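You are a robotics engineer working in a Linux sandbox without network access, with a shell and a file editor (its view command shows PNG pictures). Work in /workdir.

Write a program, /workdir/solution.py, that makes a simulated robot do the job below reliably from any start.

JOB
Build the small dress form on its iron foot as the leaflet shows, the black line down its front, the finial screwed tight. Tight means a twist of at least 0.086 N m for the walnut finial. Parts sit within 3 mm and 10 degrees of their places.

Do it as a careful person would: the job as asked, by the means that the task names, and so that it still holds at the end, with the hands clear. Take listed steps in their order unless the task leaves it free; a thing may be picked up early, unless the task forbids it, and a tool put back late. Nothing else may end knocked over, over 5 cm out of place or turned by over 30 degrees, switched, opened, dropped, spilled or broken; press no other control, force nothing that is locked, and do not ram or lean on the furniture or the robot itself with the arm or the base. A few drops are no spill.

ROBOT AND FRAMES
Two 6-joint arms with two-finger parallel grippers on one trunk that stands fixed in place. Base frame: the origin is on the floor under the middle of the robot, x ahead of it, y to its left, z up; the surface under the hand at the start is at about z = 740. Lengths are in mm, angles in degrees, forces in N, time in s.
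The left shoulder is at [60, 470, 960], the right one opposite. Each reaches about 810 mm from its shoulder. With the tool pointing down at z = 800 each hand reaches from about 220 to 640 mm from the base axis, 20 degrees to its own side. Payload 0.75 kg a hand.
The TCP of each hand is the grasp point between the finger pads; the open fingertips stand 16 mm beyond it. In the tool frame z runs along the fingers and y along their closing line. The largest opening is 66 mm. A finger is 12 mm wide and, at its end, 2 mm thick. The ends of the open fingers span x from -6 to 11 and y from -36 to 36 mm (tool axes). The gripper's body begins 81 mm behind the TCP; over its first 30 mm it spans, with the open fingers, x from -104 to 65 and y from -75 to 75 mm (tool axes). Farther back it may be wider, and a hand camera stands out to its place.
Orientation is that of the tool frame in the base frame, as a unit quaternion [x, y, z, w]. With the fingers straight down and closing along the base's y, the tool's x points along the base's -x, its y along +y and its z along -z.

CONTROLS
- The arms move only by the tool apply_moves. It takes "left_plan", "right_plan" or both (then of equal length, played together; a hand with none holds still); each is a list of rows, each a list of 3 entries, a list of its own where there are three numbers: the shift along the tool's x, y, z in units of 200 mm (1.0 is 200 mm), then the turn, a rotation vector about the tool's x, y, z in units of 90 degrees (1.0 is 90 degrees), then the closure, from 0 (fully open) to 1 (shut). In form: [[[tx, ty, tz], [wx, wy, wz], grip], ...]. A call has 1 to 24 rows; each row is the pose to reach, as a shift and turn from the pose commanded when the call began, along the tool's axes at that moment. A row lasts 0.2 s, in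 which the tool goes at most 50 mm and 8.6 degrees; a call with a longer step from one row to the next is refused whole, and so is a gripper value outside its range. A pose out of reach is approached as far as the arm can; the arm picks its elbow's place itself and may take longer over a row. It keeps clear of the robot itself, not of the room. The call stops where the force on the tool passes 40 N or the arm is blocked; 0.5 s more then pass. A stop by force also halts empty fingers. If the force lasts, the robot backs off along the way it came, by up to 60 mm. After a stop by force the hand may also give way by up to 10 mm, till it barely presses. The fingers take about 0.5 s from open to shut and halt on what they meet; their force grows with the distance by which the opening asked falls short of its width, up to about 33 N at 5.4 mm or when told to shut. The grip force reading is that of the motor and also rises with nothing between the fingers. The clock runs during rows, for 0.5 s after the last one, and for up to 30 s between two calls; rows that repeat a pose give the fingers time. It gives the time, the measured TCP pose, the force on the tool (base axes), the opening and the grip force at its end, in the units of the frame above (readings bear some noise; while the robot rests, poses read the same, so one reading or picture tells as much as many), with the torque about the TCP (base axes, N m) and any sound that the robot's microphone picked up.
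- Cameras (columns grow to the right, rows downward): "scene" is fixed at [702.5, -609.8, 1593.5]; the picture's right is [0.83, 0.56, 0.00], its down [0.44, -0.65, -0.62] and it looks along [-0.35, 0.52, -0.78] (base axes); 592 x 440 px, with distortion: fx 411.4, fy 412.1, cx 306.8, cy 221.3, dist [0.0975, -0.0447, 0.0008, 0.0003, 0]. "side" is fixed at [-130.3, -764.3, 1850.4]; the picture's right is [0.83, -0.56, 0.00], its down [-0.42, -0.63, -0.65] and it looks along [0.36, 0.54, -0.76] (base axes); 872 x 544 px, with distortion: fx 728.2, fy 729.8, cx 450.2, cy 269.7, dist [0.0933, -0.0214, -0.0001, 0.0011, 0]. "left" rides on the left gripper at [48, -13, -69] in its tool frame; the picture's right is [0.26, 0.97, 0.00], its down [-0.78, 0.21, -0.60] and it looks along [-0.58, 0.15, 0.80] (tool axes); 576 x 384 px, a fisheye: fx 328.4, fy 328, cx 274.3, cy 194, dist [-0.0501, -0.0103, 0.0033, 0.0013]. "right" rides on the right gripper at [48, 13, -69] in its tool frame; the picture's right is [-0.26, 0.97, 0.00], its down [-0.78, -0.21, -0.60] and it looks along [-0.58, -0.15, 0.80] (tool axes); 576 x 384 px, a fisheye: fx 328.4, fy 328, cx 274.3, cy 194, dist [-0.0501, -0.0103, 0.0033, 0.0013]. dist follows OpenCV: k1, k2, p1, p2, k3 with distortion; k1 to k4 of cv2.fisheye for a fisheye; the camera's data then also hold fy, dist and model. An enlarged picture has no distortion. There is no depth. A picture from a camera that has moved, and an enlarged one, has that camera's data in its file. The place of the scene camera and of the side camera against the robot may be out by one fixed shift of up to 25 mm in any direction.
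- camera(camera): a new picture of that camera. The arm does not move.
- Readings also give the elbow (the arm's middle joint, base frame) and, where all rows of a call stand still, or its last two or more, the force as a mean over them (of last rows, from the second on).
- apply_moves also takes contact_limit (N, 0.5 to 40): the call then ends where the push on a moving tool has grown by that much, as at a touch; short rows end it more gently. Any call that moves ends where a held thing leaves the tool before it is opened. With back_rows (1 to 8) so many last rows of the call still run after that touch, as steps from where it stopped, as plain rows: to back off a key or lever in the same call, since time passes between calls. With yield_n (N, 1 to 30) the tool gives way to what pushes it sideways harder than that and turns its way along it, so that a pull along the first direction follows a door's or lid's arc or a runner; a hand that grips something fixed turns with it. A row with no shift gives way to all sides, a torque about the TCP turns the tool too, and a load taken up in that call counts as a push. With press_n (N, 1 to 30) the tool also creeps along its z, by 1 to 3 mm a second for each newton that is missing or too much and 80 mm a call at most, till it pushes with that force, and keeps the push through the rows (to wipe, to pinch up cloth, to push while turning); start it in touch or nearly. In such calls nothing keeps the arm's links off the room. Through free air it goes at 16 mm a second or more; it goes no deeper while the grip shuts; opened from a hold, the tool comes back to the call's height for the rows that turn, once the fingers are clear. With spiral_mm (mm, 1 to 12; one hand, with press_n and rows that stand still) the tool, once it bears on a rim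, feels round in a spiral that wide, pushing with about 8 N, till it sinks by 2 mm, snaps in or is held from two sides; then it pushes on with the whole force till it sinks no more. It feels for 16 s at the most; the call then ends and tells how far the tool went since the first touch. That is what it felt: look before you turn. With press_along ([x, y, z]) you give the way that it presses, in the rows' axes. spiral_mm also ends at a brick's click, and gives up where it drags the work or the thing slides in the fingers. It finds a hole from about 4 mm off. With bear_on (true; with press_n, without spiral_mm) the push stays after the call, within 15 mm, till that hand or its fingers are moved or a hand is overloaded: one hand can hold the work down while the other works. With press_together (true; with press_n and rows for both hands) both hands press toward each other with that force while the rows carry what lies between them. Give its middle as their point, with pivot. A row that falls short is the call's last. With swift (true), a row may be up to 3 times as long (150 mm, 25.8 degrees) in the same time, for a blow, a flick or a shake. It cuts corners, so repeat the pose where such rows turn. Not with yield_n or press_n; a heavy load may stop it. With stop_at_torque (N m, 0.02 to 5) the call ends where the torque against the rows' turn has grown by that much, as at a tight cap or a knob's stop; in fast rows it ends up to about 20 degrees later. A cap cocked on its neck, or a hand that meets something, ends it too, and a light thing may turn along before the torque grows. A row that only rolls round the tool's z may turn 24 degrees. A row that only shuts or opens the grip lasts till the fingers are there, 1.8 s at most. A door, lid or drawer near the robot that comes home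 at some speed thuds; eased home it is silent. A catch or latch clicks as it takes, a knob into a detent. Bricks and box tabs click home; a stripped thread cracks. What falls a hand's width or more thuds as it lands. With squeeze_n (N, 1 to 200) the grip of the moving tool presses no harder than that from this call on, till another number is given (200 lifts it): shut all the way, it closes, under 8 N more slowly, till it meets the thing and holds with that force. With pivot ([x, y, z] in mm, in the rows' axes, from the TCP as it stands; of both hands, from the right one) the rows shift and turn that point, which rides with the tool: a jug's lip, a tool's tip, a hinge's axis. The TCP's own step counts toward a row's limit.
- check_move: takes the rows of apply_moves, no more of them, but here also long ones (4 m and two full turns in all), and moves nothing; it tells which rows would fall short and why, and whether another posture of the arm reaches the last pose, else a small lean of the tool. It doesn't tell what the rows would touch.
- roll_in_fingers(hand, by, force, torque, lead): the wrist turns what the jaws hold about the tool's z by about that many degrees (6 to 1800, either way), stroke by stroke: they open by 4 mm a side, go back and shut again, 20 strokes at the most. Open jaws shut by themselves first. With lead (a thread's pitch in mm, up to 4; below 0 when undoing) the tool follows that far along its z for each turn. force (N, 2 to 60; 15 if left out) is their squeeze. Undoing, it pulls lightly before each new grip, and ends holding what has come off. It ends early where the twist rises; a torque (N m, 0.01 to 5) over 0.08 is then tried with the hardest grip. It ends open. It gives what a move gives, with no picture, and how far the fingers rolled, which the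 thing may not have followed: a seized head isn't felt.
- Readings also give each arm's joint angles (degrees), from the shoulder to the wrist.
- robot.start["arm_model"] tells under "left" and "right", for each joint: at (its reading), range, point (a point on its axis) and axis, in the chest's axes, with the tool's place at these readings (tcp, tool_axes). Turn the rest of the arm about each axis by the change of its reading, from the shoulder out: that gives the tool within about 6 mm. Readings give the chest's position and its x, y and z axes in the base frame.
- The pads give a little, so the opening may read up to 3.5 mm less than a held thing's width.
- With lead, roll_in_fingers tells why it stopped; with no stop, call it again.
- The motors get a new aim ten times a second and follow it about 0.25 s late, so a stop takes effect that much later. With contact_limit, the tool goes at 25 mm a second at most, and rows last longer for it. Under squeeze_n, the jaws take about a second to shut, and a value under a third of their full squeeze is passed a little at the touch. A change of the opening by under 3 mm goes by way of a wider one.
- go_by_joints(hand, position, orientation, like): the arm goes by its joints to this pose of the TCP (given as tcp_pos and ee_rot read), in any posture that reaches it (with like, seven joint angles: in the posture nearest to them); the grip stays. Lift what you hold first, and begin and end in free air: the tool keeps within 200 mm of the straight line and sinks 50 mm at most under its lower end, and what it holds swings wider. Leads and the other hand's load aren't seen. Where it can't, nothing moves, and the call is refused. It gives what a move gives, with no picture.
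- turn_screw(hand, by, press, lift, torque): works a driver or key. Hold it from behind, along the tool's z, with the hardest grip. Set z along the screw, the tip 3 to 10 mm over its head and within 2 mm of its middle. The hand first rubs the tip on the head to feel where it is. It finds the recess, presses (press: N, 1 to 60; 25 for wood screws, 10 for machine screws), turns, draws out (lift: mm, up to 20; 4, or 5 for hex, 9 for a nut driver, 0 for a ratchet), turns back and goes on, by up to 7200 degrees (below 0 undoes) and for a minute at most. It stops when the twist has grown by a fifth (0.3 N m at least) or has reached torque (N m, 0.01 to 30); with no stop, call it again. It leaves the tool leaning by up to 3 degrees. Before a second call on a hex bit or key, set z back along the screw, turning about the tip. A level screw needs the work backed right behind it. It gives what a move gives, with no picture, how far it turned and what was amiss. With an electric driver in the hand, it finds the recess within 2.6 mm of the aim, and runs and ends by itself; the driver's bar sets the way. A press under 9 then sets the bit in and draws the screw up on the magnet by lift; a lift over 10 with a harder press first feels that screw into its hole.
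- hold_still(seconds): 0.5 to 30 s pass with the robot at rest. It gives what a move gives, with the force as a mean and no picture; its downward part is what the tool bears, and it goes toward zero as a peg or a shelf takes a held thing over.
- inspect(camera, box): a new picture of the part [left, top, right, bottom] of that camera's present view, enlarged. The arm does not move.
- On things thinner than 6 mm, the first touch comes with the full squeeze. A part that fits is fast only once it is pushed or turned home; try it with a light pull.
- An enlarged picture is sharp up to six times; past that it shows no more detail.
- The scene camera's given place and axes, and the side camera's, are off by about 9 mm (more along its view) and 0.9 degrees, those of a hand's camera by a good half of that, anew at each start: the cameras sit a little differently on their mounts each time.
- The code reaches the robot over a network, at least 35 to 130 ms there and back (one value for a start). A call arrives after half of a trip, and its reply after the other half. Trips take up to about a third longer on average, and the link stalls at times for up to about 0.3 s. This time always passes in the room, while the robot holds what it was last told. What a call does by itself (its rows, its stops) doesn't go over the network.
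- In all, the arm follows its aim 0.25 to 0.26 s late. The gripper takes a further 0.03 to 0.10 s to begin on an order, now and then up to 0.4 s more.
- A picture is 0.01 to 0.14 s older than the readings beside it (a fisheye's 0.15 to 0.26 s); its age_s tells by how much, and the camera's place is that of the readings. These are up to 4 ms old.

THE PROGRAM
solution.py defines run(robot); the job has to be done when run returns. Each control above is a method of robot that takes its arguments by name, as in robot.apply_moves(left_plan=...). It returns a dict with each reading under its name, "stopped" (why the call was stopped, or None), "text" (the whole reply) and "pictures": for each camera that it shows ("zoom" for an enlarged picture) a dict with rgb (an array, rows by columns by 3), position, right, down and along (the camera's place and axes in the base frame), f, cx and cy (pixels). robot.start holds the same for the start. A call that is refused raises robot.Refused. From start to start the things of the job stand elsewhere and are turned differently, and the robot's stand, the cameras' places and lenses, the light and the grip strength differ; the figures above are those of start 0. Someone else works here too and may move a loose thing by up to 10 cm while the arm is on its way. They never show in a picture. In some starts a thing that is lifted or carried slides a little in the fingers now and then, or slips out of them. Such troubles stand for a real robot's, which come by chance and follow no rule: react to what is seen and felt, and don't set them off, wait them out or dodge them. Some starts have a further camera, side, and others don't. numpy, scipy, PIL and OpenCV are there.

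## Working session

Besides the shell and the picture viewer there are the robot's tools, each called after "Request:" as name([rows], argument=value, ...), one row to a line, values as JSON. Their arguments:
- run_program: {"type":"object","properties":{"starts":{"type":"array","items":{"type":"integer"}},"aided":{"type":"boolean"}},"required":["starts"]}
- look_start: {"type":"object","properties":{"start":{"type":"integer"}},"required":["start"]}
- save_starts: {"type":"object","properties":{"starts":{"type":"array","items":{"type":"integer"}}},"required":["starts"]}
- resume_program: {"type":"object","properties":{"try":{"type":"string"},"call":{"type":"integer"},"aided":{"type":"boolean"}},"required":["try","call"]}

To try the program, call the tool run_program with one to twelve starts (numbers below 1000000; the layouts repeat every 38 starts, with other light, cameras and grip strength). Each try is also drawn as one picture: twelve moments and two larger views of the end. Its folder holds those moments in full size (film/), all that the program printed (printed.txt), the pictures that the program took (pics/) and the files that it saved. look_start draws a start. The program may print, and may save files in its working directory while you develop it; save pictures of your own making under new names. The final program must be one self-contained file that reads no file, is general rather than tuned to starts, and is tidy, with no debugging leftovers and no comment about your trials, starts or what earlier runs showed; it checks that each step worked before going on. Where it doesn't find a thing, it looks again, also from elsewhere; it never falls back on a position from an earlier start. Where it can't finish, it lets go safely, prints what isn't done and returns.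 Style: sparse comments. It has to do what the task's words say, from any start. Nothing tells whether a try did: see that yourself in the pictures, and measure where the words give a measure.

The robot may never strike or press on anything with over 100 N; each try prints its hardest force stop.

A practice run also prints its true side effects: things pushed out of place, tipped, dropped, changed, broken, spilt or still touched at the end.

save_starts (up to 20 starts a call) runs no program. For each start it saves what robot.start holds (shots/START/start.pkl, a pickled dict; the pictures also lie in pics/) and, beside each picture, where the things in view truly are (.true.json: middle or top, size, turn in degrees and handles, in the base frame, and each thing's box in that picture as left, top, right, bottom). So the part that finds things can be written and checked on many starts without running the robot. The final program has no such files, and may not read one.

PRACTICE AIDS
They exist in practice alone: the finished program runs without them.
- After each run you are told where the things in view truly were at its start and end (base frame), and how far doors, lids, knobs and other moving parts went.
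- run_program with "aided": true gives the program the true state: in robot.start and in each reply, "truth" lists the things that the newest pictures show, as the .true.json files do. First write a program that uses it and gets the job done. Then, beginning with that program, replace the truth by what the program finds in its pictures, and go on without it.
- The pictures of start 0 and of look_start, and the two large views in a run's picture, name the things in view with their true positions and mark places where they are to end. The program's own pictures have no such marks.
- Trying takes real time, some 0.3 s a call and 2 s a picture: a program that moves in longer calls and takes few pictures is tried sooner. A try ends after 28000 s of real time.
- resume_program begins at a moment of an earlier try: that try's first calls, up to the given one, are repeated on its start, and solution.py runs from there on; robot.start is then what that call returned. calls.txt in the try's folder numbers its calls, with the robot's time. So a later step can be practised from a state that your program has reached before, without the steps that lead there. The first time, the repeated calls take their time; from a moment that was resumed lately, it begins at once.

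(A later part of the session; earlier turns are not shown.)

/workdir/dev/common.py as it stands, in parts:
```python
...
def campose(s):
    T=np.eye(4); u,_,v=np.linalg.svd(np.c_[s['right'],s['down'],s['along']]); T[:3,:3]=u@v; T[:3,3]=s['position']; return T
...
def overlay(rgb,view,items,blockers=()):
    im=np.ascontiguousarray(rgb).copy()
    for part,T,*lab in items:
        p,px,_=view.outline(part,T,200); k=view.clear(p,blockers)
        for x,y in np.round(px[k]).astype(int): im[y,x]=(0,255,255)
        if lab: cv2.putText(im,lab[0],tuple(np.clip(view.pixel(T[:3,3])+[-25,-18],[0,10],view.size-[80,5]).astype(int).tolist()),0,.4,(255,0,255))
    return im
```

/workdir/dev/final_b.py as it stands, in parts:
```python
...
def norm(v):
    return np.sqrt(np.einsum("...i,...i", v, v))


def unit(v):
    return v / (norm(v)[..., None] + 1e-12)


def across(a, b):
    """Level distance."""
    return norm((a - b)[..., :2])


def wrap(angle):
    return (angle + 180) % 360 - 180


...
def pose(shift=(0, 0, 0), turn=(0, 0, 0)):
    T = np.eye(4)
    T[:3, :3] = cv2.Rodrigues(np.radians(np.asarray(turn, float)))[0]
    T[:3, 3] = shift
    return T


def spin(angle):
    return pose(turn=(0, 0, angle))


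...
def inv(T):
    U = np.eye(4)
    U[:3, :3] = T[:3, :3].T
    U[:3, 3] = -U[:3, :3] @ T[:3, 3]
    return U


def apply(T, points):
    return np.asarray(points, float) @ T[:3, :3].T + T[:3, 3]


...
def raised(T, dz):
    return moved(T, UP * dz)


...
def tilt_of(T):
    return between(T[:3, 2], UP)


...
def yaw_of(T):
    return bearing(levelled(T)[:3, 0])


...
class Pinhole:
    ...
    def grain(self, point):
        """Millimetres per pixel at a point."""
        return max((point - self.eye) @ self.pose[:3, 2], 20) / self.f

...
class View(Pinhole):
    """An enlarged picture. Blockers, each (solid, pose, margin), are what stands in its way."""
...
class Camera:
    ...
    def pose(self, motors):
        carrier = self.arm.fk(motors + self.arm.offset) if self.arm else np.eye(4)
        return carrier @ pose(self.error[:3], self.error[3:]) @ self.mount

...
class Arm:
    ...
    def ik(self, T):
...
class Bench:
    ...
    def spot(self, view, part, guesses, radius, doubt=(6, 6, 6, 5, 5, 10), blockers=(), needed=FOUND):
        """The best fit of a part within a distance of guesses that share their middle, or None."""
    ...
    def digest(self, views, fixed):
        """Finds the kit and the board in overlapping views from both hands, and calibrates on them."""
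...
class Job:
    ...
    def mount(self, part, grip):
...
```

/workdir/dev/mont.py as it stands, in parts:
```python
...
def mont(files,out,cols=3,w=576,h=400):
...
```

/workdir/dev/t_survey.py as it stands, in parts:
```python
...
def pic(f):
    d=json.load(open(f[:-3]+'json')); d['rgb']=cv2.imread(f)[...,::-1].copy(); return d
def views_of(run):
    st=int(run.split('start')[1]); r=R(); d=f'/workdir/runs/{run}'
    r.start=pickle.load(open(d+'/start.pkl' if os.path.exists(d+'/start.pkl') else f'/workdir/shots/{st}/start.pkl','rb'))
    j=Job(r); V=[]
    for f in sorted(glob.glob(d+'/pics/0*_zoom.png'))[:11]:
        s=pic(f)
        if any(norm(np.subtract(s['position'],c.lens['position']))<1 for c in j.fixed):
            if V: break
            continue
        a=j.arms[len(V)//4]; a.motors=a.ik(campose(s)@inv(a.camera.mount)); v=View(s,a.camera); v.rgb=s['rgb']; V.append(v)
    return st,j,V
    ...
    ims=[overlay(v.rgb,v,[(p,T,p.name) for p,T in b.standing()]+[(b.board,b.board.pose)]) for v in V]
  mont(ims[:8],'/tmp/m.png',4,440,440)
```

Request:
run_program(starts=[30,31,32,33,34,35,36,37])

```text
start 30: the program ran to its end; ended at 836 s after 571 calls; force stops 0; side effects: none; picture: runs/034_start30/film.png
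truly, at the start (base frame, mm): black iron foot middle [528.0, -50.0, 763.0], turned -50.0 degrees; walnut column middle [536.0, 62.0, 781.0], turned -93.0 degrees; walnut hem plate middle [400.0, 39.0, 760.0], turned -98.0 degrees; linen hem section middle [342.0, -439.0, 762.0], turned 14.0 degrees; linen hip section middle [429.0, 351.0, 765.0], turned -26.0 degrees; linen belly section middle [543.0, -322.0, 765.0], turned -94.0 degrees; linen waist section middle [549.0, 325.0, 765.0], turned -160.0 degrees; linen rib section middle [355.0, -94.0, 765.0], turned -167.0 degrees; linen bust section middle [562.0, 156.0, 765.0], turned -157.0 degrees; linen shoulder section middle [478.0, -179.0, 765.0], turned 7.0 degrees; linen neck middle [317.0, -322.0, 769.0], turned -43.0 degrees; silver neck ring middle [414.0, 154.0, 754.0], turned 148.0 degrees; walnut finial middle [341.0, 22.0, 761.0], turned -91.0 degrees; dress form work board middle [455.0, -30.0, 744.0], turned -91.0 degrees
truly, at the end (base frame, mm): black iron foot middle [434.0, -228.0, 763.0], turned -50.0 degrees; walnut column middle [434.0, -228.0, 801.0], turned -48.0 degrees; walnut hem plate middle [436.0, -227.0, 835.0], turned -46.0 degrees; linen hem section middle [436.0, -227.0, 853.0], turned -48.0 degrees; linen hip section middle [436.0, -227.0, 877.0], turned -48.0 degrees; linen belly section middle [436.0, -228.0, 901.0], turned -48.0 degrees; linen waist section middle [434.0, -228.0, 925.0], turned -48.0 degrees; linen rib section middle [432.0, -231.0, 949.0], turned -47.0 degrees; linen bust section middle [432.0, -232.0, 973.0], turned -46.0 degrees; linen shoulder section middle [434.0, -229.0, 997.0], turned -47.0 degrees; linen neck middle [436.0, -228.0, 1024.0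], turned -47.0 degrees; silver neck ring middle [435.0, -228.0, 1029.0], turned 41.0 degrees; walnut finial middle [436.0, -228.0, 1047.0], turned -137.0 degrees
Setback: a move stopped in row 9 (right hand): the held thing left the tool; the commanded pose is now the measured one.
Setback: the fingers missed the rib.
The dress form is built and its finial is tight.

start 31: the program ran to its end; ended at 943 s after 579 calls; force stops 0; side effects: none; picture: runs/034_start31/film.png
truly, at the start (base frame, mm): black iron foot middle [559.0, -135.0, 763.0], turned 134.0 degrees; walnut column middle [671.0, 88.0, 766.0], turned 66.0 degrees; walnut hem plate middle [342.0, 44.0, 760.0], turned 146.0 degrees; linen hem section middle [450.0, -498.0, 765.0], turned -174.0 degrees; linen hip section middle [536.0, 156.0, 765.0], turned 95.0 degrees; linen belly section middle [605.0, -318.0, 765.0], turned 21.0 degrees; linen waist section middle [356.0, 203.0, 765.0], turned 158.0 degrees; linen rib section middle [370.0, -349.0, 765.0], turned -89.0 degrees; linen bust section middle [459.0, 28.0, 765.0], turned -48.0 degrees; linen shoulder section middle [552.0, -483.0, 765.0], turned -70.0 degrees; linen neck middle [508.0, -616.0, 760.0], turned 112.0 degrees; silver neck ring middle [516.0, -264.0, 754.0], turned 169.0 degrees; walnut finial middle [324.0, -95.0, 761.0], turned -25.0 degrees; dress form work board middle [468.0, -157.0, 744.0], turned -89.0 degrees
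truly, at the end (base frame, mm): black iron foot middle [456.0, -251.0, 763.0], turned 134.0 degrees; walnut column middle [456.0, -251.0, 801.0], turned 137.0 degrees; walnut hem plate middle [455.0, -252.0, 835.0], turned 138.0 degrees; linen hem section middle [455.0, -252.0, 853.0], turned 136.0 degrees; linen hip section middle [455.0, -252.0, 877.0], turned 135.0 degrees; linen belly section middle [456.0, -251.0, 901.0], turned 135.0 degrees; linen waist section middle [457.0, -250.0, 925.0], turned 135.0 degrees; linen rib section middle [459.0, -247.0, 949.0], turned 136.0 degrees; linen bust section middle [459.0, -246.0, 973.0], turned 136.0 degrees; linen shoulder section middle [458.0, -248.0, 997.0], turned 136.0 degrees; linen neck middle [456.0, -249.0, 1024.0], turned 136.0 degrees; silver neck ring middle [456.0, -250.0, 1029.0], turned 159.0 degrees; walnut finial middle [456.0, -249.0, 1047.0], turned -70.0 degrees
Setback: no arm can bring the column within reach.
Setback: the column has shifted in the fingers.
Setback: the column is not where it was.
Setback: the column is not to be seen.
Setback: the bust is not where it was.
The dress form is built and its finial is tight.

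start 32: the program ran to its end; ended at 789 s after 520 calls; force stops 0; side effects: none; picture: runs/034_start32/film.png
truly, at the start (base frame, mm): black iron foot middle [472.0, -60.0, 763.0], turned -90.0 degrees; walnut column middle [312.0, 36.0, 781.0], turned 118.0 degrees; walnut hem plate middle [560.0, 141.0, 760.0], turned 109.0 degrees; linen hem section middle [515.0, -372.0, 765.0], turned -22.0 degrees; linen hip section middle [451.0, 105.0, 765.0], turned 174.0 degrees; linen belly section middle [431.0, -181.0, 765.0], turned 86.0 degrees; linen waist section middle [355.0, 344.0, 763.0], turned -47.0 degrees; linen rib section middle [344.0, -101.0, 765.0], turned -135.0 degrees; linen bust section middle [288.0, 233.0, 765.0], turned 29.0 degrees; linen shoulder section middle [336.0, -280.0, 765.0], turned 168.0 degrees; linen neck middle [290.0, -209.0, 769.0], turned 34.0 degrees; silver neck ring middle [267.0, -128.0, 754.0], turned -40.0 degrees; walnut finial middle [257.0, 0.0, 761.0], turned -142.0 degrees; dress form work board middle [412.0, -60.0, 744.0], turned -90.0 degrees; dress form leaflet middle [731.0, -136.0, 873.0], turned -94.0 degrees
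truly, at the end (base frame, mm): black iron foot middle [416.0, -221.0, 763.0], turned -90.0 degrees; walnut column middle [417.0, -221.0, 801.0], turned -88.0 degrees; walnut hem plate middle [418.0, -220.0, 835.0], turned -88.0 degrees; linen hem section middle [419.0, -220.0, 853.0], turned -89.0 degrees; linen hip section middle [419.0, -220.0, 877.0], turned -91.0 degrees; linen belly section middle [418.0, -220.0, 901.0], turned -90.0 degrees; linen waist section middle [416.0, -220.0, 925.0], turned -88.0 degrees; linen rib section middle [413.0, -220.0, 949.0], turned -87.0 degrees; linen bust section middle [413.0, -221.0, 973.0], turned -87.0 degrees; linen shoulder section middle [416.0, -220.0, 997.0], turned -88.0 degrees; linen neck middle [418.0, -220.0, 1024.0], turned -87.0 degrees; silver neck ring middle [417.0, -220.0, 1029.0], turned -66.0 degrees; walnut finial middle [418.0, -220.0, 1047.0], turned 172.0 degrees
Setback: the rib has shifted in the fingers.
The dress form is built and its finial is tight.

start 33: the program ran to its end; ended at 804 s after 549 calls; force stops 0; side effects: none; picture: runs/034_start33/film.png
truly, at the start (base frame, mm): black iron foot middle [522.0, -60.0, 763.0], turned -90.0 degrees; walnut column middle [581.0, 95.0, 781.0], turned -122.0 degrees; walnut hem plate middle [558.0, 249.0, 760.0], turned -71.0 degrees; linen hem section middle [316.0, -362.0, 765.0], turned 89.0 degrees; linen hip section middle [492.0, 141.0, 765.0], turned 24.0 degrees; linen belly section middle [614.0, -276.0, 765.0], turned -116.0 degrees; linen waist section middle [338.0, 73.0, 765.0], turned -137.0 degrees; linen rib section middle [456.0, -430.0, 765.0], turned -53.0 degrees; linen bust section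 middle [321.0, -182.0, 765.0], turned 114.0 degrees; linen shoulder section middle [466.0, -195.0, 765.0], turned -96.0 degrees; linen neck middle [448.0, -276.0, 769.0], turned -76.0 degrees; silver neck ring middle [562.0, -368.0, 754.0], turned -93.0 degrees; walnut finial middle [421.0, 4.0, 761.0], turned 148.0 degrees; dress form work board middle [462.0, -60.0, 744.0], turned -90.0 degrees
truly, at the end (base frame, mm): black iron foot middle [446.0, -238.0, 763.0], turned -89.0 degrees; walnut column middle [446.0, -238.0, 801.0], turned -89.0 degrees; walnut hem plate middle [448.0, -238.0, 835.0], turned -88.0 degrees; linen hem section middle [448.0, -238.0, 853.0], turned -89.0 degrees; linen hip section middle [449.0, -238.0, 877.0], turned -89.0 degrees; linen belly section middle [448.0, -237.0, 901.0], turned -87.0 degrees; linen waist section middle [446.0, -237.0, 925.0], turned -88.0 degrees; linen rib section middle [443.0, -238.0, 949.0], turned -87.0 degrees; linen bust section middle [442.0, -238.0, 973.0], turned -87.0 degrees; linen shoulder section middle [445.0, -238.0, 997.0], turned -87.0 degrees; linen neck middle [446.0, -238.0, 1024.0], turned -87.0 degrees; silver neck ring middle [446.0, -239.0, 1029.0], turned -79.0 degrees; walnut finial middle [446.0, -238.0, 1047.0], turned 116.0 degrees
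Setback: a move stopped in row 8 (left hand): the held thing left the tool; the commanded pose is now the measured one.
Setback: a move stopped in row 9 (right hand): the held thing left the tool; the commanded pose is now the measured one.
The dress form is built and its finial is tight.

start 34: the program ran to its end; ended at 883 s after 597 calls; force stops 0; side effects: none; picture: runs/034_start34/film.png
truly, at the start (base frame, mm): black iron foot middle [557.0, 15.0, 763.0], turned -22.0 degrees; walnut column middle [365.0, 382.0, 781.0], turned 88.0 degrees; walnut hem plate middle [600.0, 274.0, 760.0], turned 67.0 degrees; linen hem section middle [333.0, -336.0, 765.0], turned 90.0 degrees; linen hip section middle [381.0, 308.0, 765.0], turned 23.0 degrees; linen belly section middle [591.0, -298.0, 765.0], turned -53.0 degrees; linen waist section middle [450.0, 404.0, 762.0], turned -166.0 degrees; linen rib section middle [339.0, -123.0, 765.0], turned 40.0 degrees; linen bust section middle [423.0, 89.0, 765.0], turned -89.0 degrees; linen shoulder section middle [510.0, -178.0, 765.0], turned -2.0 degrees; linen neck middle [593.0, -203.0, 769.0], turned -83.0 degrees; silver neck ring middle [367.0, -8.0, 754.0], turned 34.0 degrees; walnut finial middle [362.0, 43.0, 761.0], turned -86.0 degrees; dress form work board middle [449.0, -1.0, 744.0], turned -90.0 degrees; dress form leaflet middle [787.0, -124.0, 873.0], turned -79.0 degrees
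truly, at the end (base frame, mm): black iron foot middle [429.0, -224.0, 763.0], turned -22.0 degrees; walnut column middle [429.0, -224.0, 801.0], turned -24.0 degrees; walnut hem plate middle [430.0, -222.0, 835.0], turned -22.0 degrees; linen hem section middle [430.0, -222.0, 853.0], turned -24.0 degrees; linen hip section middle [430.0, -222.0, 877.0], turned -25.0 degrees; linen belly section middle [430.0, -223.0, 901.0], turned -24.0 degrees; linen waist section middle [429.0, -224.0, 925.0], turned -22.0 degrees; linen rib section middle [428.0, -227.0, 949.0], turned -21.0 degrees; linen bust section middle [428.0, -227.0, 973.0], turned -20.0 degrees; linen shoulder section middle [429.0, -225.0, 997.0], turned -21.0 degrees; linen neck middle [430.0, -223.0, 1024.0], turned -21.0 degrees; silver neck ring middle [431.0, -223.0, 1029.0], turned 5.0 degrees; walnut finial middle [430.0, -223.0, 1047.0], turned -133.0 degrees
Setback: the plate is not where it was.
Setback: a move stopped in row 17 (right hand): the held thing left the tool; the commanded pose is now the measured one.
Setback: a move stopped in row 9 (right hand): the held thing left the tool; the commanded pose is now the measured one.
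The dress form is built and its finial is tight.

start 35: the program ran to its end; ended at 792 s after 511 calls; force stops 0; side effects: none; picture: runs/034_start35/film.png
truly, at the start (base frame, mm): black iron foot middle [517.0, 47.0, 763.0], turned 24.0 degrees; walnut column middle [391.0, 66.0, 781.0], turned -164.0 degrees; walnut hem plate middle [515.0, 190.0, 760.0], turned -23.0 degrees; linen hem section middle [326.0, -346.0, 765.0], turned 47.0 degrees; linen hip section middle [340.0, -51.0, 765.0], turned -118.0 degrees; linen belly section middle [465.0, -197.0, 765.0], turned -35.0 degrees; linen waist section middle [291.0, 259.0, 765.0], turned 177.0 degrees; linen rib section middle [321.0, 152.0, 765.0], turned -167.0 degrees; linen bust section middle [533.0, 369.0, 765.0], turned -164.0 degrees; linen shoulder section middle [483.0, -319.0, 765.0], turned -23.0 degrees; linen neck middle [381.0, -166.0, 769.0], turned -49.0 degrees; silver neck ring middle [508.0, -100.0, 754.0], turned 133.0 degrees; walnut finial middle [284.0, 83.0, 761.0], turned -8.0 degrees; dress form work board middle [412.0, 35.0, 744.0], turned -91.0 degrees; dress form leaflet middle [747.0, -35.0, 873.0], turned -97.0 degrees
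truly, at the end (base frame, mm): black iron foot middle [440.0, 229.0, 763.0], turned 23.0 degrees; walnut column middle [439.0, 229.0, 801.0], turned 23.0 degrees; walnut hem plate middle [439.0, 230.0, 835.0], turned 24.0 degrees; linen hem section middle [439.0, 231.0, 853.0], turned 23.0 degrees; linen hip section middle [439.0, 230.0, 877.0], turned 22.0 degrees; linen belly section middle [440.0, 229.0, 901.0], turned 22.0 degrees; linen waist section middle [441.0, 227.0, 925.0], turned 22.0 degrees; linen rib section middle [443.0, 225.0, 949.0], turned 22.0 degrees; linen bust section middle [444.0, 223.0, 973.0], turned 22.0 degrees; linen shoulder section middle [444.0, 226.0, 997.0], turned 22.0 degrees; linen neck middle [444.0, 228.0, 1024.0], turned 23.0 degrees; silver neck ring middle [444.0, 228.0, 1029.0], turned 168.0 degrees; walnut finial middle [444.0, 228.0, 1047.0], turned 6.0 degrees
The dress form is built and its finial is tight.

start 36: the program ran to its end; ended at 882 s after 611 calls; force stops 0; side effects: none; picture: runs/034_start36/film.png
truly, at the start (base frame, mm): black iron foot middle [518.0, -17.0, 763.0], turned -91.0 degrees; walnut column middle [611.0, 161.0, 781.0], turned -1.0 degrees; walnut hem plate middle [452.0, 198.0, 760.0], turned 116.0 degrees; linen hem section middle [400.0, -419.0, 763.0], turned -153.0 degrees; linen hip section middle [330.0, 388.0, 764.0], turned -60.0 degrees; linen belly section middle [517.0, -398.0, 765.0], turned 91.0 degrees; linen waist section middle [329.0, 88.0, 765.0], turned -6.0 degrees; linen rib section middle [324.0, -259.0, 765.0], turned 178.0 degrees; linen bust section middle [349.0, 214.0, 765.0], turned -11.0 degrees; linen shoulder section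 middle [399.0, -163.0, 765.0], turned -157.0 degrees; linen neck middle [359.0, -331.0, 769.0], turned 134.0 degrees; silver neck ring middle [607.0, -128.0, 754.0], turned -134.0 degrees; walnut finial middle [422.0, 49.0, 761.0], turned 1.0 degrees; dress form work board middle [458.0, -16.0, 744.0], turned -91.0 degrees
truly, at the end (base frame, mm): black iron foot middle [464.0, 282.0, 763.0], turned -91.0 degrees; walnut column middle [464.0, 282.0, 801.0], turned -91.0 degrees; walnut hem plate middle [466.0, 281.0, 835.0], turned -91.0 degrees; linen hem section middle [467.0, 281.0, 853.0], turned -93.0 degrees; linen hip section middle [467.0, 281.0, 877.0], turned -94.0 degrees; linen belly section middle [466.0, 281.0, 901.0], turned -92.0 degrees; linen waist section middle [464.0, 281.0, 925.0], turned -91.0 degrees; linen rib section middle [461.0, 281.0, 949.0], turned -90.0 degrees; linen bust section middle [460.0, 280.0, 973.0], turned -88.0 degrees; linen shoulder section middle [464.0, 280.0, 997.0], turned -90.0 degrees; linen neck middle [465.0, 280.0, 1024.0], turned -89.0 degrees; silver neck ring middle [465.0, 280.0, 1029.0], turned -85.0 degrees; walnut finial middle [465.0, 280.0, 1047.0], turned 3.0 degrees
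Setback: the belly is not where it was.
Setback: the belly is not to be seen.
Setback: a move stopped in row 8 (left hand): the held thing left the tool; the commanded pose is now the measured one.
Setback: a move stopped in row 11 (left hand): the held thing left the tool; the commanded pose is now the measured one.
The dress form is built and its finial is tight.

start 37: the program ran to its end; ended at 825 s after 550 calls; force stops 0; side effects: none; picture: runs/034_start37/film.png
truly, at the start (base frame, mm): black iron foot middle [522.0, -10.0, 763.0], turned -90.0 degrees; walnut column middle [441.0, 93.0, 781.0], turned 161.0 degrees; walnut hem plate middle [610.0, 119.0, 760.0], turned -128.0 degrees; linen hem section middle [444.0, -302.0, 765.0], turned 172.0 degrees; linen hip section middle [571.0, 306.0, 765.0], turned -52.0 degrees; linen belly section middle [556.0, -330.0, 765.0], turned 145.0 degrees; linen waist section middle [326.0, -26.0, 765.0], turned -123.0 degrees; linen rib section middle [453.0, -176.0, 765.0], turned -47.0 degrees; linen bust section middle [343.0, 393.0, 763.0], turned 92.0 degrees; linen shoulder section middle [540.0, -216.0, 765.0], turned 92.0 degrees; linen neck middle [337.0, -110.0, 769.0], turned 175.0 degrees; silver neck ring middle [631.0, 28.0, 752.0], turned 137.0 degrees; walnut finial middle [305.0, 46.0, 761.0], turned -22.0 degrees; dress form work board middle [462.0, -10.0, 744.0], turned -90.0 degrees
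truly, at the end (base frame, mm): black iron foot middle [443.0, 231.0, 763.0], turned -87.0 degrees; walnut column middle [443.0, 231.0, 801.0], turned -90.0 degrees; walnut hem plate middle [445.0, 232.0, 835.0], turned -89.0 degrees; linen hem section middle [445.0, 232.0, 853.0], turned -89.0 degrees; linen hip section middle [445.0, 232.0, 877.0], turned -88.0 degrees; linen belly section middle [443.0, 232.0, 901.0], turned -87.0 degrees; linen waist section middle [441.0, 232.0, 925.0], turned -87.0 degrees; linen rib section middle [438.0, 231.0, 949.0], turned -86.0 degrees; linen bust section middle [437.0, 230.0, 973.0], turned -86.0 degrees; linen shoulder section middle [440.0, 230.0, 997.0], turned -86.0 degrees; linen neck middle [441.0, 230.0, 1024.0], turned -86.0 degrees; silver neck ring middle [441.0, 229.0, 1029.0], turned 26.0 degrees; walnut finial middle [441.0, 230.0, 1047.0], turned -15.0 degrees
The dress form is built and its finial is tight.
```

```bash
cd /workdir && cat dev/truths.py; ls runs/034_start35; cat dev/drift.py | head -40
```

```text
import glob,sys,numpy as np
np.set_printoptions(precision=1,suppress=True,linewidth=250,sign=' ')
for d in sorted(glob.glob('/workdir/runs/%s_start*'%sys.argv[1])):
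    T={}
    for l in open(d+'/log.txt'):
        if 'TRUTH' in l: tag=l.split()[3]; T[tag]=eval(l[l.index('{'):])
    foot=next((t['foot'] for t in T.values() if 'foot' in t),None)
    if foot is None: print(d,'no foot'); continue
    s=d[14:]
    for tag,t in T.items():
        f=np.array(t.get('foot',foot)); o=np.array(t['neck'])-f; o[2]=(o[2]+180)%360-180
        s+=' %s %s sh%.0f f%.0f |'%(tag,o,(t['shoulder'][2]-f[2]+180)%360-180,f[2])
    t=T['before']; print(s,'axis err',np.array(t['axis'])-foot[:2],'top err',np.array(t['top'])-t['neck'][:2],'c',np.array(t['axis'])-foot[:2]-np.array(t['top'])+t['neck'][:2])
calls.txt
film
film.png
pics
printed.txt
solution.py
import sys,glob,pickle; sys.path.insert(0,'/workdir/dev')
import lib, numpy as np
np.set_printoptions(precision=1,suppress=True,linewidth=250)
def load(p):
    u=pickle.Unpickler(open(p,'rb')); u.persistent_load=lambda n:None if n=='robot' else getattr(lib,n); return u.load()
for run in sys.argv[1:]:
  for d in sorted(glob.glob('/workdir/runs/%s_start*'%run)):
    pos={}
    for f in sorted(glob.glob(d+'/state/*.pkl')):
        try: j=load(f)
        except Exception as e: continue
        if j.measured: pos[j.built]=(j.kit[0].pose[:2,3],lib.yaw_of(j.kit[0].pose)); sh=j.plan.builder.shoulder
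    if 1 not in pos: continue
    R=lib.spin(-lib.bearing(np.r_[pos[1][0],0]-sh))[:2,:2]
    print(d[14:].ljust(12),' '.join('%4.1f,%4.1f'%tuple(R@(pos[k][0]-pos[1][0])) for k in sorted(pos)[1:]),'| xy',pos[max(pos)][0]-pos[1][0],'yaw %.1f'%lib.wrap(pos[max(pos)][1]-pos[1][1]))
```

View /workdir/runs/034_start35/film.png

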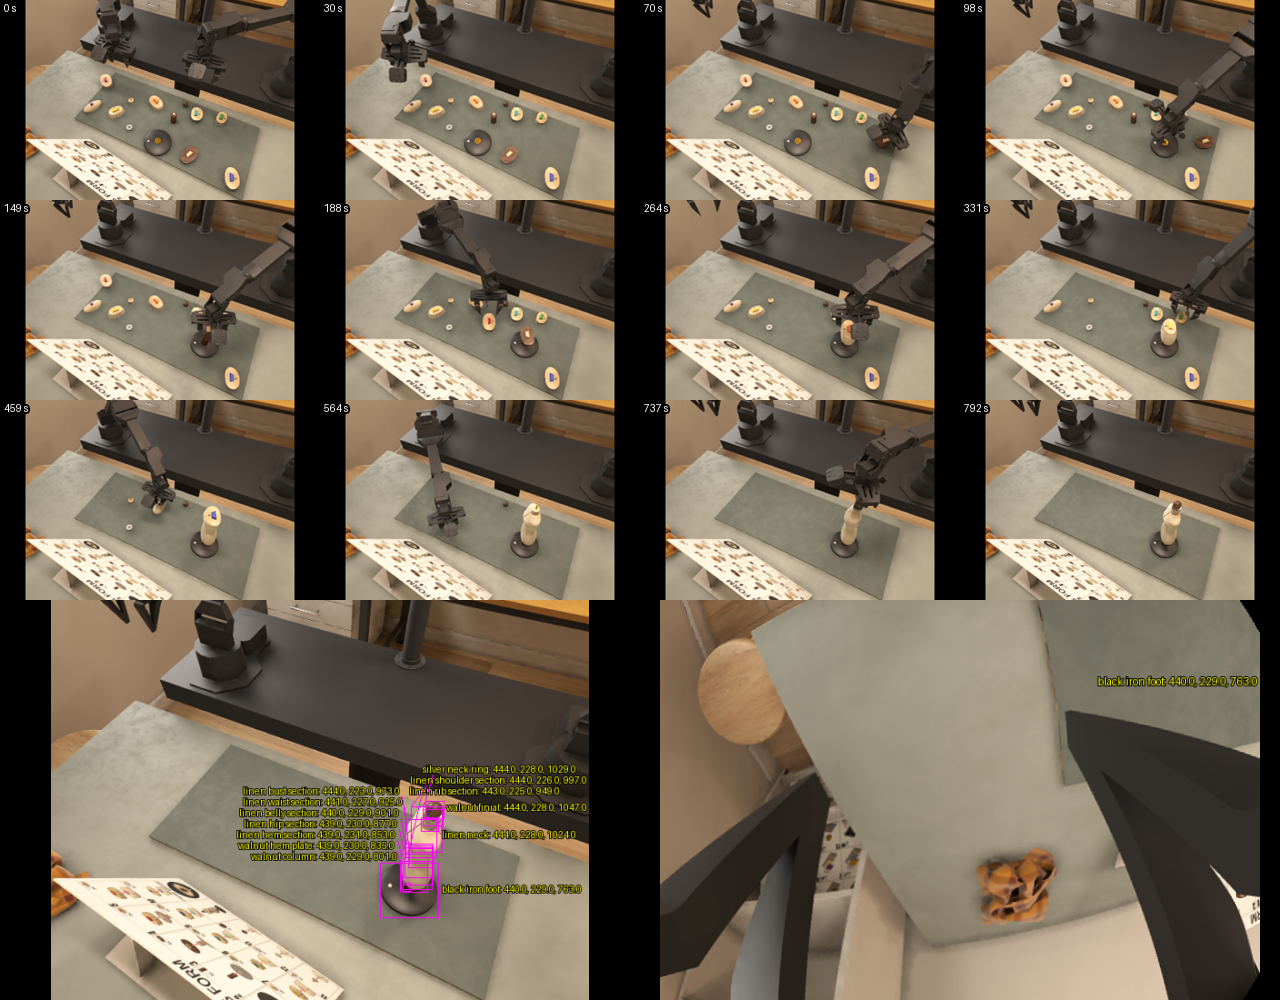

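```bash
cd /workdir && python3 dev/truths.py 025 | cut -c1-260; python3 dev/truths.py 024 | cut -c1-260; for r in runs/025_* runs/032_* runs/031*; do echo $r $(grep -E "askew|final" $r/log.txt | cut -d' ' -f4- | tr -s ' '); done
```

```text
025_start76 before [-1.  7. -6.] sh-3 f-90 | wound [ -1.  -2. -37.] sh-29 f-90 | end [ 2.  1.  0.] sh0 f-90 | axis err [-0.5 -0.2] top err [ 2.2 -6.3] c [-2.7  6.1]
025_start79 before [ 1. -3. -9.] sh-5 f-92 | wound [ -1.   0. -40.] sh-31 f-92 | end [ 1.  0.  0.] sh1 f-92 | axis err [ 4.4 -4. ] top err [ 3.5 -4.2] c [ 0.9  0.2]
025_start82 before [  2.   2. -18.] sh-13 f-90 | wound [  1.   1. -41.] sh-33 f-90 | end [ 1.  1.  1.] sh1 f-90 | axis err [-3.9 -2. ] top err [-4.8 -5.5] c [ 0.9  3.5]
025_start83 before [  1.   1. -12.] sh-8 f-10 | wound [  1.   2. -41.] sh-32 f-10 | end [ 0.  0.  0.] sh-1 f-10 | axis err [-2.  -0.8] top err [-1.  -1.9] c [-1.   1.1]
025_start84 before [  4.   1. -17.] sh-12 f19 | wound [ -2.   2. -41.] sh-32 f18 | end [ 1.  1.  1.] sh1 f18 | axis err [-6.8 -4.2] top err [-8.8 -4.1] c [ 2.  -0.1]
025_start89 before [  5.   4. -17.] sh-12 f-89 | wound [  1.   0. -38.] sh-30 f-89 | end [-1.  1.  1.] sh-1 f-89 | axis err [-0.4  2.7] top err [-4.2 -1.5] c [ 3.8  4.2]
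025_start90 before [ 4. -2. -2.] sh2 f-92 | wound [  1.   1. -40.] sh-31 f-92 | end [ 2. -1.  3.] sh2 f-92 | axis err [ 3.3  3.7] top err [-3.2  6.3] c [ 6.5 -2.6]
025_start91 before [  7.   2. -12.] sh-9 f-110 | wound [  0.   3. -40.] sh-31 f-110 | end [ 1. -1.  1.] sh0 f-110 | axis err [ 2.4  4.9] top err [-4.2  3.1] c [ 6.6  1.8]
025_start92 before [  6.   3. -18.] sh-14 f-87 | wound [ -2.  -1. -40.] sh-31 f-88 | end [-1.  2.  2.] sh1 f-88 | axis err [ 3.1 -4.5] top err [  0.1 -10.4] c [ 3.   5.9]
025_start93 before [  9.  -2. -15.] sh-11 f-39 | wound [ -2.   2. -39.] sh-31 f-39 | end [ 1.  1.  1.] sh0 f-39 | axis err [-2.9  0. ] top err [-9.8  0.8] c [ 6.9 -0.8]
025_start94 before [  0.   0. -17.] sh-13 f123 | wound [ -1.  -2. -41.] sh-33 f123 | end [ 1.  0.  1.] sh0 f123 | axis err [ 2.6 -3.5] top err [ 3.8 -5.4] c [-1.2  1.9]
025_start95 before [  0.   2. -20.] sh-16 f-89 | wound [  0.   3. -41.] sh-33 f-90 | end [ 2. -1.  1.] sh0 f-90 | axis err [-4.9  2.2] top err [-5.1  1.4] c [ 0.2  0.8]
024_start77 before [  3.   3. -12.] sh-7 f-106 | wound [  0.  -2. -38.] sh-30 f-106 | end [ 1.  2. -1.] sh0 f-106 | axis err [ 0.1 -0.8] top err [-1.5 -3.2] c [ 1.6  2.4]
024_start78 before [  2.   4. -16.] sh-12 f179 | wound [ -1.  -3. -37.] sh-30 f179 | end [ 0.  1. -4.] sh-5 f179 | axis err [ 2.7 -2.3] top err [ 2.8 -5. ] c [-0.1  2.7]
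024_start79 before [  1.  -1. -18.] sh-14 f-96 | wound [  0.   2. -40.] sh-32 f-96 | end [-79.  14. -13.] sh-4 f-96 | axis err [ 3.1 -3.7] top err [ 1.4 -3.4] c [ 1.7 -0.3]
024_start80 before [  1.  -1. -17.] sh-13 f70 | wound [ -2.   1. -39.] sh-31 f70 | end [-1.  1. -4.] sh-4 f70 | axis err [ 3.2 -0.2] top err [ 2.9 -1.7] c [ 0.3  1.5]
024_start81 before [  1.   2. -16.] sh-12 f-91 | wound [  1.   0. -38.] sh-30 f-92 | end [ 1.  0.  0.] sh-1 f-92 | axis err [-1.4 -4.4] top err [-3.6 -5.3] c [ 2.2  0.9]
024_start82 before [  5.   1. -16.] sh-11 f-89 | wound [ -1.  -1. -39.] sh-31 f-89 | axis err [-2.3 -1.8] top err [-4.7 -3.9] c [ 2.4  2.1]
024_start83 before [  7.  -2. -12.] sh-8 f-10 | wound [ -1.   1. -38.] sh-30 f-11 | end [ 2.  1. -2.] sh-2 f-11 | axis err [-2.5 -1.1] top err [-7.  -0.6] c [ 4.5 -0.5]
024_start84 before [  2.   7. -13.] sh-9 f18 | wound [ -1.   1. -38.] sh-31 f18 | axis err [-7.2 -3.6] top err [-8.2 -8.6] c [ 1.  5.]
024_start85 before [  1.  -4. -12.] sh-9 f-90 | wound [  1.   1. -36.] sh-29 f-90 | end [ 2.  0. -1.] sh-2 f-90 | axis err [ 4.4  0.5] top err [ 5.4  1.9] c [-1.  -1.4]
024_start86 before [  5.   3. -12.] sh-7 f12 | wound [ -3.   2. -39.] sh-31 f12 | end [ 0.  0. -1.] sh-2 f12 | axis err [ 2.5  5.8] top err [-2.8  5.4] c [ 5.3  0.4]
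024_start87 before [ -1.   2. -16.] sh-11 f-89 | wound [ -2.  -2. -40.] sh-32 f-89 | end [-1. -2. -5.] sh-5 f-89 | axis err [-2.6 -1.7] top err [-0.6 -3.4] c [-2.   1.7]
024_start88 before [  5.   3. -13.] sh-9 f46 | wound [ -2.  -1. -37.] sh-29 f46 | end [ 1.  2. -4.] sh-1 f46 | axis err [ 0.  -5.4] top err [ -4.5 -10.2] c [ 4.5  4.8]
runs/025_start76 askew [-0.4 -2.1 0. ] -30.1 askew [1.5 0.3 0. ] -1.3 final [ 2.3 1.2 -1. ]
runs/025_start79 askew [-1.8 0. 0. ] -31.0 askew [-0.4 -0.4 0. ] 0.5 final [-0.4 -0.5 -1.7]
runs/025_start82 askew [ 0.1 -0.3 0. ] -33.0 askew [0.6 0.2 0. ] -0.1 final [ 0.3 -0. -1.5]
runs/025_start83 askew [0.6 2.3 0. ] -32.1 askew [-1.1 0.4 0. ] -1.4 final [-0.9 0.6 -1.5]
runs/025_start84 askew [-1.9 0.2 0. ] -33.0 askew [1. 0.7 0. ] -0.1 final [ 1.8 0.4 -1.1]
runs/025_start89 askew [ 1.1 -1.6 0. ] -30.1 askew [-0.6 -0.5 0. ] -0.4 final [-0.8 -0.9 -1.4]
runs/025_start90 askew [-2. 1.8 0. ] -33.0 askew [0.1 0.1 0. ] 0.1 final [-0.4 0.4 -2.4]
runs/025_start91 askew [-1.1 3. 0. ] -31.1 askew [ 0.3 -1.5 0. ] -0.1 final [ 0.6 -0.9 -2.1]
runs/025_start92 askew [-1.5 -3. 0. ] -31.4 askew [2.3 0.4 0. ] -2.8 askew [-0.6 -0. 0. ] 1.3 final [-1. -0.2 -1.4]
runs/025_start93 askew [-2.9 1.6 0. ] -31.4 askew [ 2.3 -2.1 0. ] 0.5 askew [-0.5 0.8 0. ] -0.8 final [-0.5 0.5 -1. ]
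runs/025_start94 askew [-2.7 -1.5 0. ] -32.2 askew [0.1 0.5 0. ] 0.8 final [-0.1 0.6 -0.7]
runs/025_start95 askew [-1.6 3.4 0. ] -33.0 askew [ 0.9 -1.3 0. ] -0.9 final [ 0.2 -0.7 -1.9]
runs/032_start20 askew [-2.2 -1.2 0. ] -33.0 askew [0.5 0.4 0. ] 0.7 final [ 0.2 0.8 -1.8]
runs/032_start58 askew [-1.1 -1.4 0. ] -32.5 askew [1.1 0.7 0. ] 0.9 final [ 0.9 0.6 -2.2]
runs/032_start65 askew [-0.3 1.3 0. ] -33.0 askew [-0.4 0.4 0. ] -0.1 final [-0.7 -0.2 -0.6]
runs/032_start96
runs/031_start27 askew [-2.7 2. 0. ] -31.5 askew [ 1.8 -1.5 0. ] 0.0 askew [-0.7 0.2 0. ] -0.4 final [-1.3 0.5 -1.6]
```

```bash
cd /workdir && tail -60 runs/034_start35/calls.txt | cut -c1-120; ls runs/034_start35/pics | tail -14
```

```text
452 697.2 s apply_moves
453 698.9 s apply_moves
454 699.9 s apply_moves
455 701.9 s apply_moves
456 703.9 s apply_moves
457 704.0 s inspect
458 705.1 s apply_moves
459 705.9 s apply_moves
460 706.9 s apply_moves
461 711.5 s apply_moves
462 716.2 s apply_moves
463 720.9 s apply_moves
464 721.9 s apply_moves
465 723.9 s apply_moves
466 726.0 s apply_moves
467 726.1 s inspect
468 727.0 s apply_moves
469 728.1 s apply_moves
470 732.7 s apply_moves
471 737.3 s apply_moves
472 742.0 s apply_moves
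473 743.0 s apply_moves
474 745.1 s apply_moves
475 747.2 s apply_moves
476 747.3 s inspect
477 748.1 s apply_moves
478 749.6 s apply_moves
479 755.4 s apply_moves
480 756.2 s apply_moves
481 757.0 s apply_moves
482 757.9 s apply_moves
483 758.7 s apply_moves
484 759.5 s apply_moves
485 760.3 s apply_moves
486 761.1 s apply_moves
487 761.2 s inspect
488 763.9 s apply_moves
489 764.7 s apply_moves
490 766.3 s apply_moves
491 768.5 s apply_moves
492 770.4 s apply_moves
493 771.8 s apply_moves
494 772.8 s apply_moves
495 773.6 s apply_moves
496 773.7 s inspect
497 774.6 s apply_moves
498 775.4 s apply_moves
499 777.1 s apply_moves
500 779.3 s apply_moves
501 781.1 s apply_moves
502 782.6 s apply_moves
503 783.6 s apply_moves
504 784.4 s apply_moves
505 784.5 s inspect
506 785.6 s apply_moves
507 786.8 s apply_moves
508 788.4 s apply_moves
509 789.4 s go_by_joints
510 789.5 s inspect
511 792.3 s apply_moves
505_zoom.json
505_zoom.png
515_zoom.json
515_zoom.png
525_zoom.json
525_zoom.png
536_zoom.json
536_zoom.png
545_zoom.json
545_zoom.png
555_zoom.json
555_zoom.png
560_zoom.json
560_zoom.png
```

Request:
save_starts(starts=[30,31,32,33,34,35,36,37])

```text
shots/30: start.pkl, pics/000_scene.true.json, pics/000_right.true.json, pics/000_left.true.json, pics/000_side.true.json
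shots/31: start.pkl, pics/000_scene.true.json, pics/000_right.true.json, pics/000_left.true.json, pics/000_side.true.json
shots/32: start.pkl, pics/000_scene.true.json, pics/000_right.true.json, pics/000_left.true.json, pics/000_side.true.json
shots/33: start.pkl, pics/000_scene.true.json, pics/000_right.true.json, pics/000_left.true.json, pics/000_side.true.json
shots/34: start.pkl, pics/000_scene.true.json, pics/000_right.true.json, pics/000_left.true.json, pics/000_side.true.json
shots/35: start.pkl, pics/000_scene.true.json, pics/000_right.true.json, pics/000_left.true.json, pics/000_side.true.json
shots/36: start.pkl, pics/000_scene.true.json, pics/000_right.true.json, pics/000_left.true.json, pics/000_side.true.json
shots/37: start.pkl, pics/000_scene.true.json, pics/000_right.true.json, pics/000_left.true.json, pics/000_side.true.json
```

```bash
cd /workdir && cat > dev/t_replay.py <<'E'
import sys; sys.path.insert(0,'/workdir/dev')
from t_survey import *
lib.trace=lambda *a:0
run,x,y,yaw=sys.argv[1],*map(float,sys.argv[2:5])
st,j,V=views_of(run); b=j.bench; nominal=[a.camera.mount.copy() for a in j.arms]
b.find_leaflet=lambda c:None
b.digest(V,[]); k=int(y<0); a=j.arms[k]; print(a.offset,a.camera.error,b.table)
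T=pose((x,y,b.table+9),(0,0,yaw)); seats=[]
for p in b.kit: seats.append(T); p.pose=None; T=raised(T,p.height)
ims=[]
for f in sorted(glob.glob(f'/workdir/runs/{run}/pics/*_zoom.png'))[11:]:
    s=pic(f)
    if across(np.array(s['position']),T[:3,3])>90: continue
    a.motors=a.ik(campose(s)@inv(nominal[k])); a.width=50; v=View(s,a.camera,True); v.rgb=s['rgb']
    ray=unit(v.ray(v.size/2)); d=[norm(np.cross(apply(U,p.middle)-v.eye,ray)) for p,U in zip(b.kit,seats)]
    fits=[(p,b.spot(v,p,[U@spin(w) for w in (0,-15,-30)],12,(4,4,4,2.5,2.5,6),needed=.4)) for p,U,e in zip(b.kit,seats,d) if e<12 and 0.6<v.size[0]/2*v.grain(apply(U,p.middle))/(p.radius+18)<1.6]
    fits=[(p,q) for p,q in fits if q]
    if fits:
        p,q=max(fits,key=lambda o:o[1].quality); print(f[-12:-9],p.name,'q%.2f'%q.quality,q.pose[:3,3]-seats[b.kit.index(p)][:3,3],'yaw %.0f tilt %.1f roll %.0f'%(wrap(yaw_of(q.pose)-yaw),tilt_of(q.pose),a.motors[5]))
    ims.append(overlay(v.rgb,v,[(p,q.pose) for p,q in fits]))
mont(ims[-4:],'/tmp/m.png',4,440,440)
E
python3 dev/t_replay.py 034_start35 440 229 23
```

```text
[-0.64  0.11 -0.14  1.27  1.37 -2.12] [ 0.02  0.01  0.01  0.06  0.28 -0.01] 739.1382251143187
066 foot q0.78 [-5.9  -0.28  0.96] yaw 0 tilt 0.3 roll 11
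069 foot q0.85 [-6.98  0.02  0.51] yaw 0 tilt 0.1 roll 92
073 foot q0.81 [-5.15  0.9   0.57] yaw 0 tilt 0.3 roll -88
085 column q0.57 [-4.12  3.41 22.12] yaw 1 tilt 4.2 roll 108
089 column q0.82 [-6.47  1.71  5.02] yaw 0 tilt 1.4 roll 109
097 column q0.87 [-5.8   1.16  2.  ] yaw 0 tilt 0.8 roll 109
112 plate q0.85 [-4.93  0.68  5.59] yaw 0 tilt 0.7 roll -54
120 plate q0.85 [-3.96 -0.1   1.37] yaw 0 tilt 0.7 roll -54
157 hem q0.87 [-4.53  0.26  4.13] yaw 0 tilt 1.0 roll -54
165 hem q0.84 [-3.58 -0.57  1.58] yaw 0 tilt 0.5 roll -54
184 hip q0.84 [-2.85 -0.74  5.53] yaw -0 tilt 0.7 roll -53
191 hip q0.81 [-2.54 -0.52  1.23] yaw -0 tilt 0.5 roll -53
224 belly q0.84 [-2.85 -0.48  4.12] yaw -0 tilt 0.7 roll -53
231 belly q0.76 [-2.8  -0.28  1.1 ] yaw -1 tilt 0.4 roll -53
248 waist q0.78 [-2.86 -0.62  4.17] yaw -1 tilt 1.2 roll -53
255 waist q0.68 [-2.52 -0.72  1.14] yaw -1 tilt 0.4 roll -53
284 rib q0.49 [-8.4  -2.32  5.48] yaw -1 tilt 10.0 roll 127
291 rib q0.90 [-4.16 -0.85  1.31] yaw -1 tilt 0.1 roll 127
307 bust q0.78 [-3.86 -0.5   3.71] yaw -1 tilt 1.1 roll 127
315 bust q0.81 [-3.53 -0.43  1.09] yaw -1 tilt 0.3 roll 127
346 shoulder q0.62 [-0.87 -0.8   6.12] yaw -1 tilt 0.9 roll -53
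353 shoulder q0.78 [-1.27 -0.99  0.8 ] yaw -1 tilt 0.7 roll -53
382 ring q0.49 [ 5.52  2.24 -0.39] yaw -31 tilt 1.5 roll -32
386 neck q0.88 [-0.26 -2.37  6.13] yaw -30 tilt 1.3 roll -33
393 neck q0.92 [-0.14 -1.14  0.07] yaw 0 tilt 0.4 roll -33
426 finial q0.60 [-4.35 -2.4   6.8 ] yaw -14 tilt 1.3 roll -11
434 ring q0.87 [ 0.34 -2.04  0.87] yaw 0 tilt 0.3 roll -12
444 ring q0.71 [ 0.26 -2.29  0.82] yaw -1 tilt 0.4 roll -7
449 finial q0.76 [ 0.98 -2.95  6.04] yaw -14 tilt 1.0 roll -7
456 finial q0.80 [-2.77  0.58  5.93] yaw -14 tilt 2.3 roll -159
465 finial q0.79 [-4.35  1.42  4.98] yaw -33 tilt 0.9 roll -159
476 finial q0.83 [-5.18  1.77  3.8 ] yaw -30 tilt 1.0 roll -159
486 finial q0.81 [-5.96  2.31  3.09] yaw -15 tilt 0.6 roll -159
495 finial q0.81 [-6.14  1.68  2.45] yaw -32 tilt 1.8 roll -159
505 finial q0.88 [-5.66  2.    1.15] yaw -15 tilt 0.7 roll -159
515 finial q0.79 [-6.48  2.09  0.83] yaw -15 tilt 0.8 roll -159
525 finial q0.86 [-8.    3.03 -0.29] yaw -15 tilt 0.9 roll -159
560 finial q0.88 [-1.07 -0.38 -0.44] yaw 1 tilt 1.5 roll -113
```

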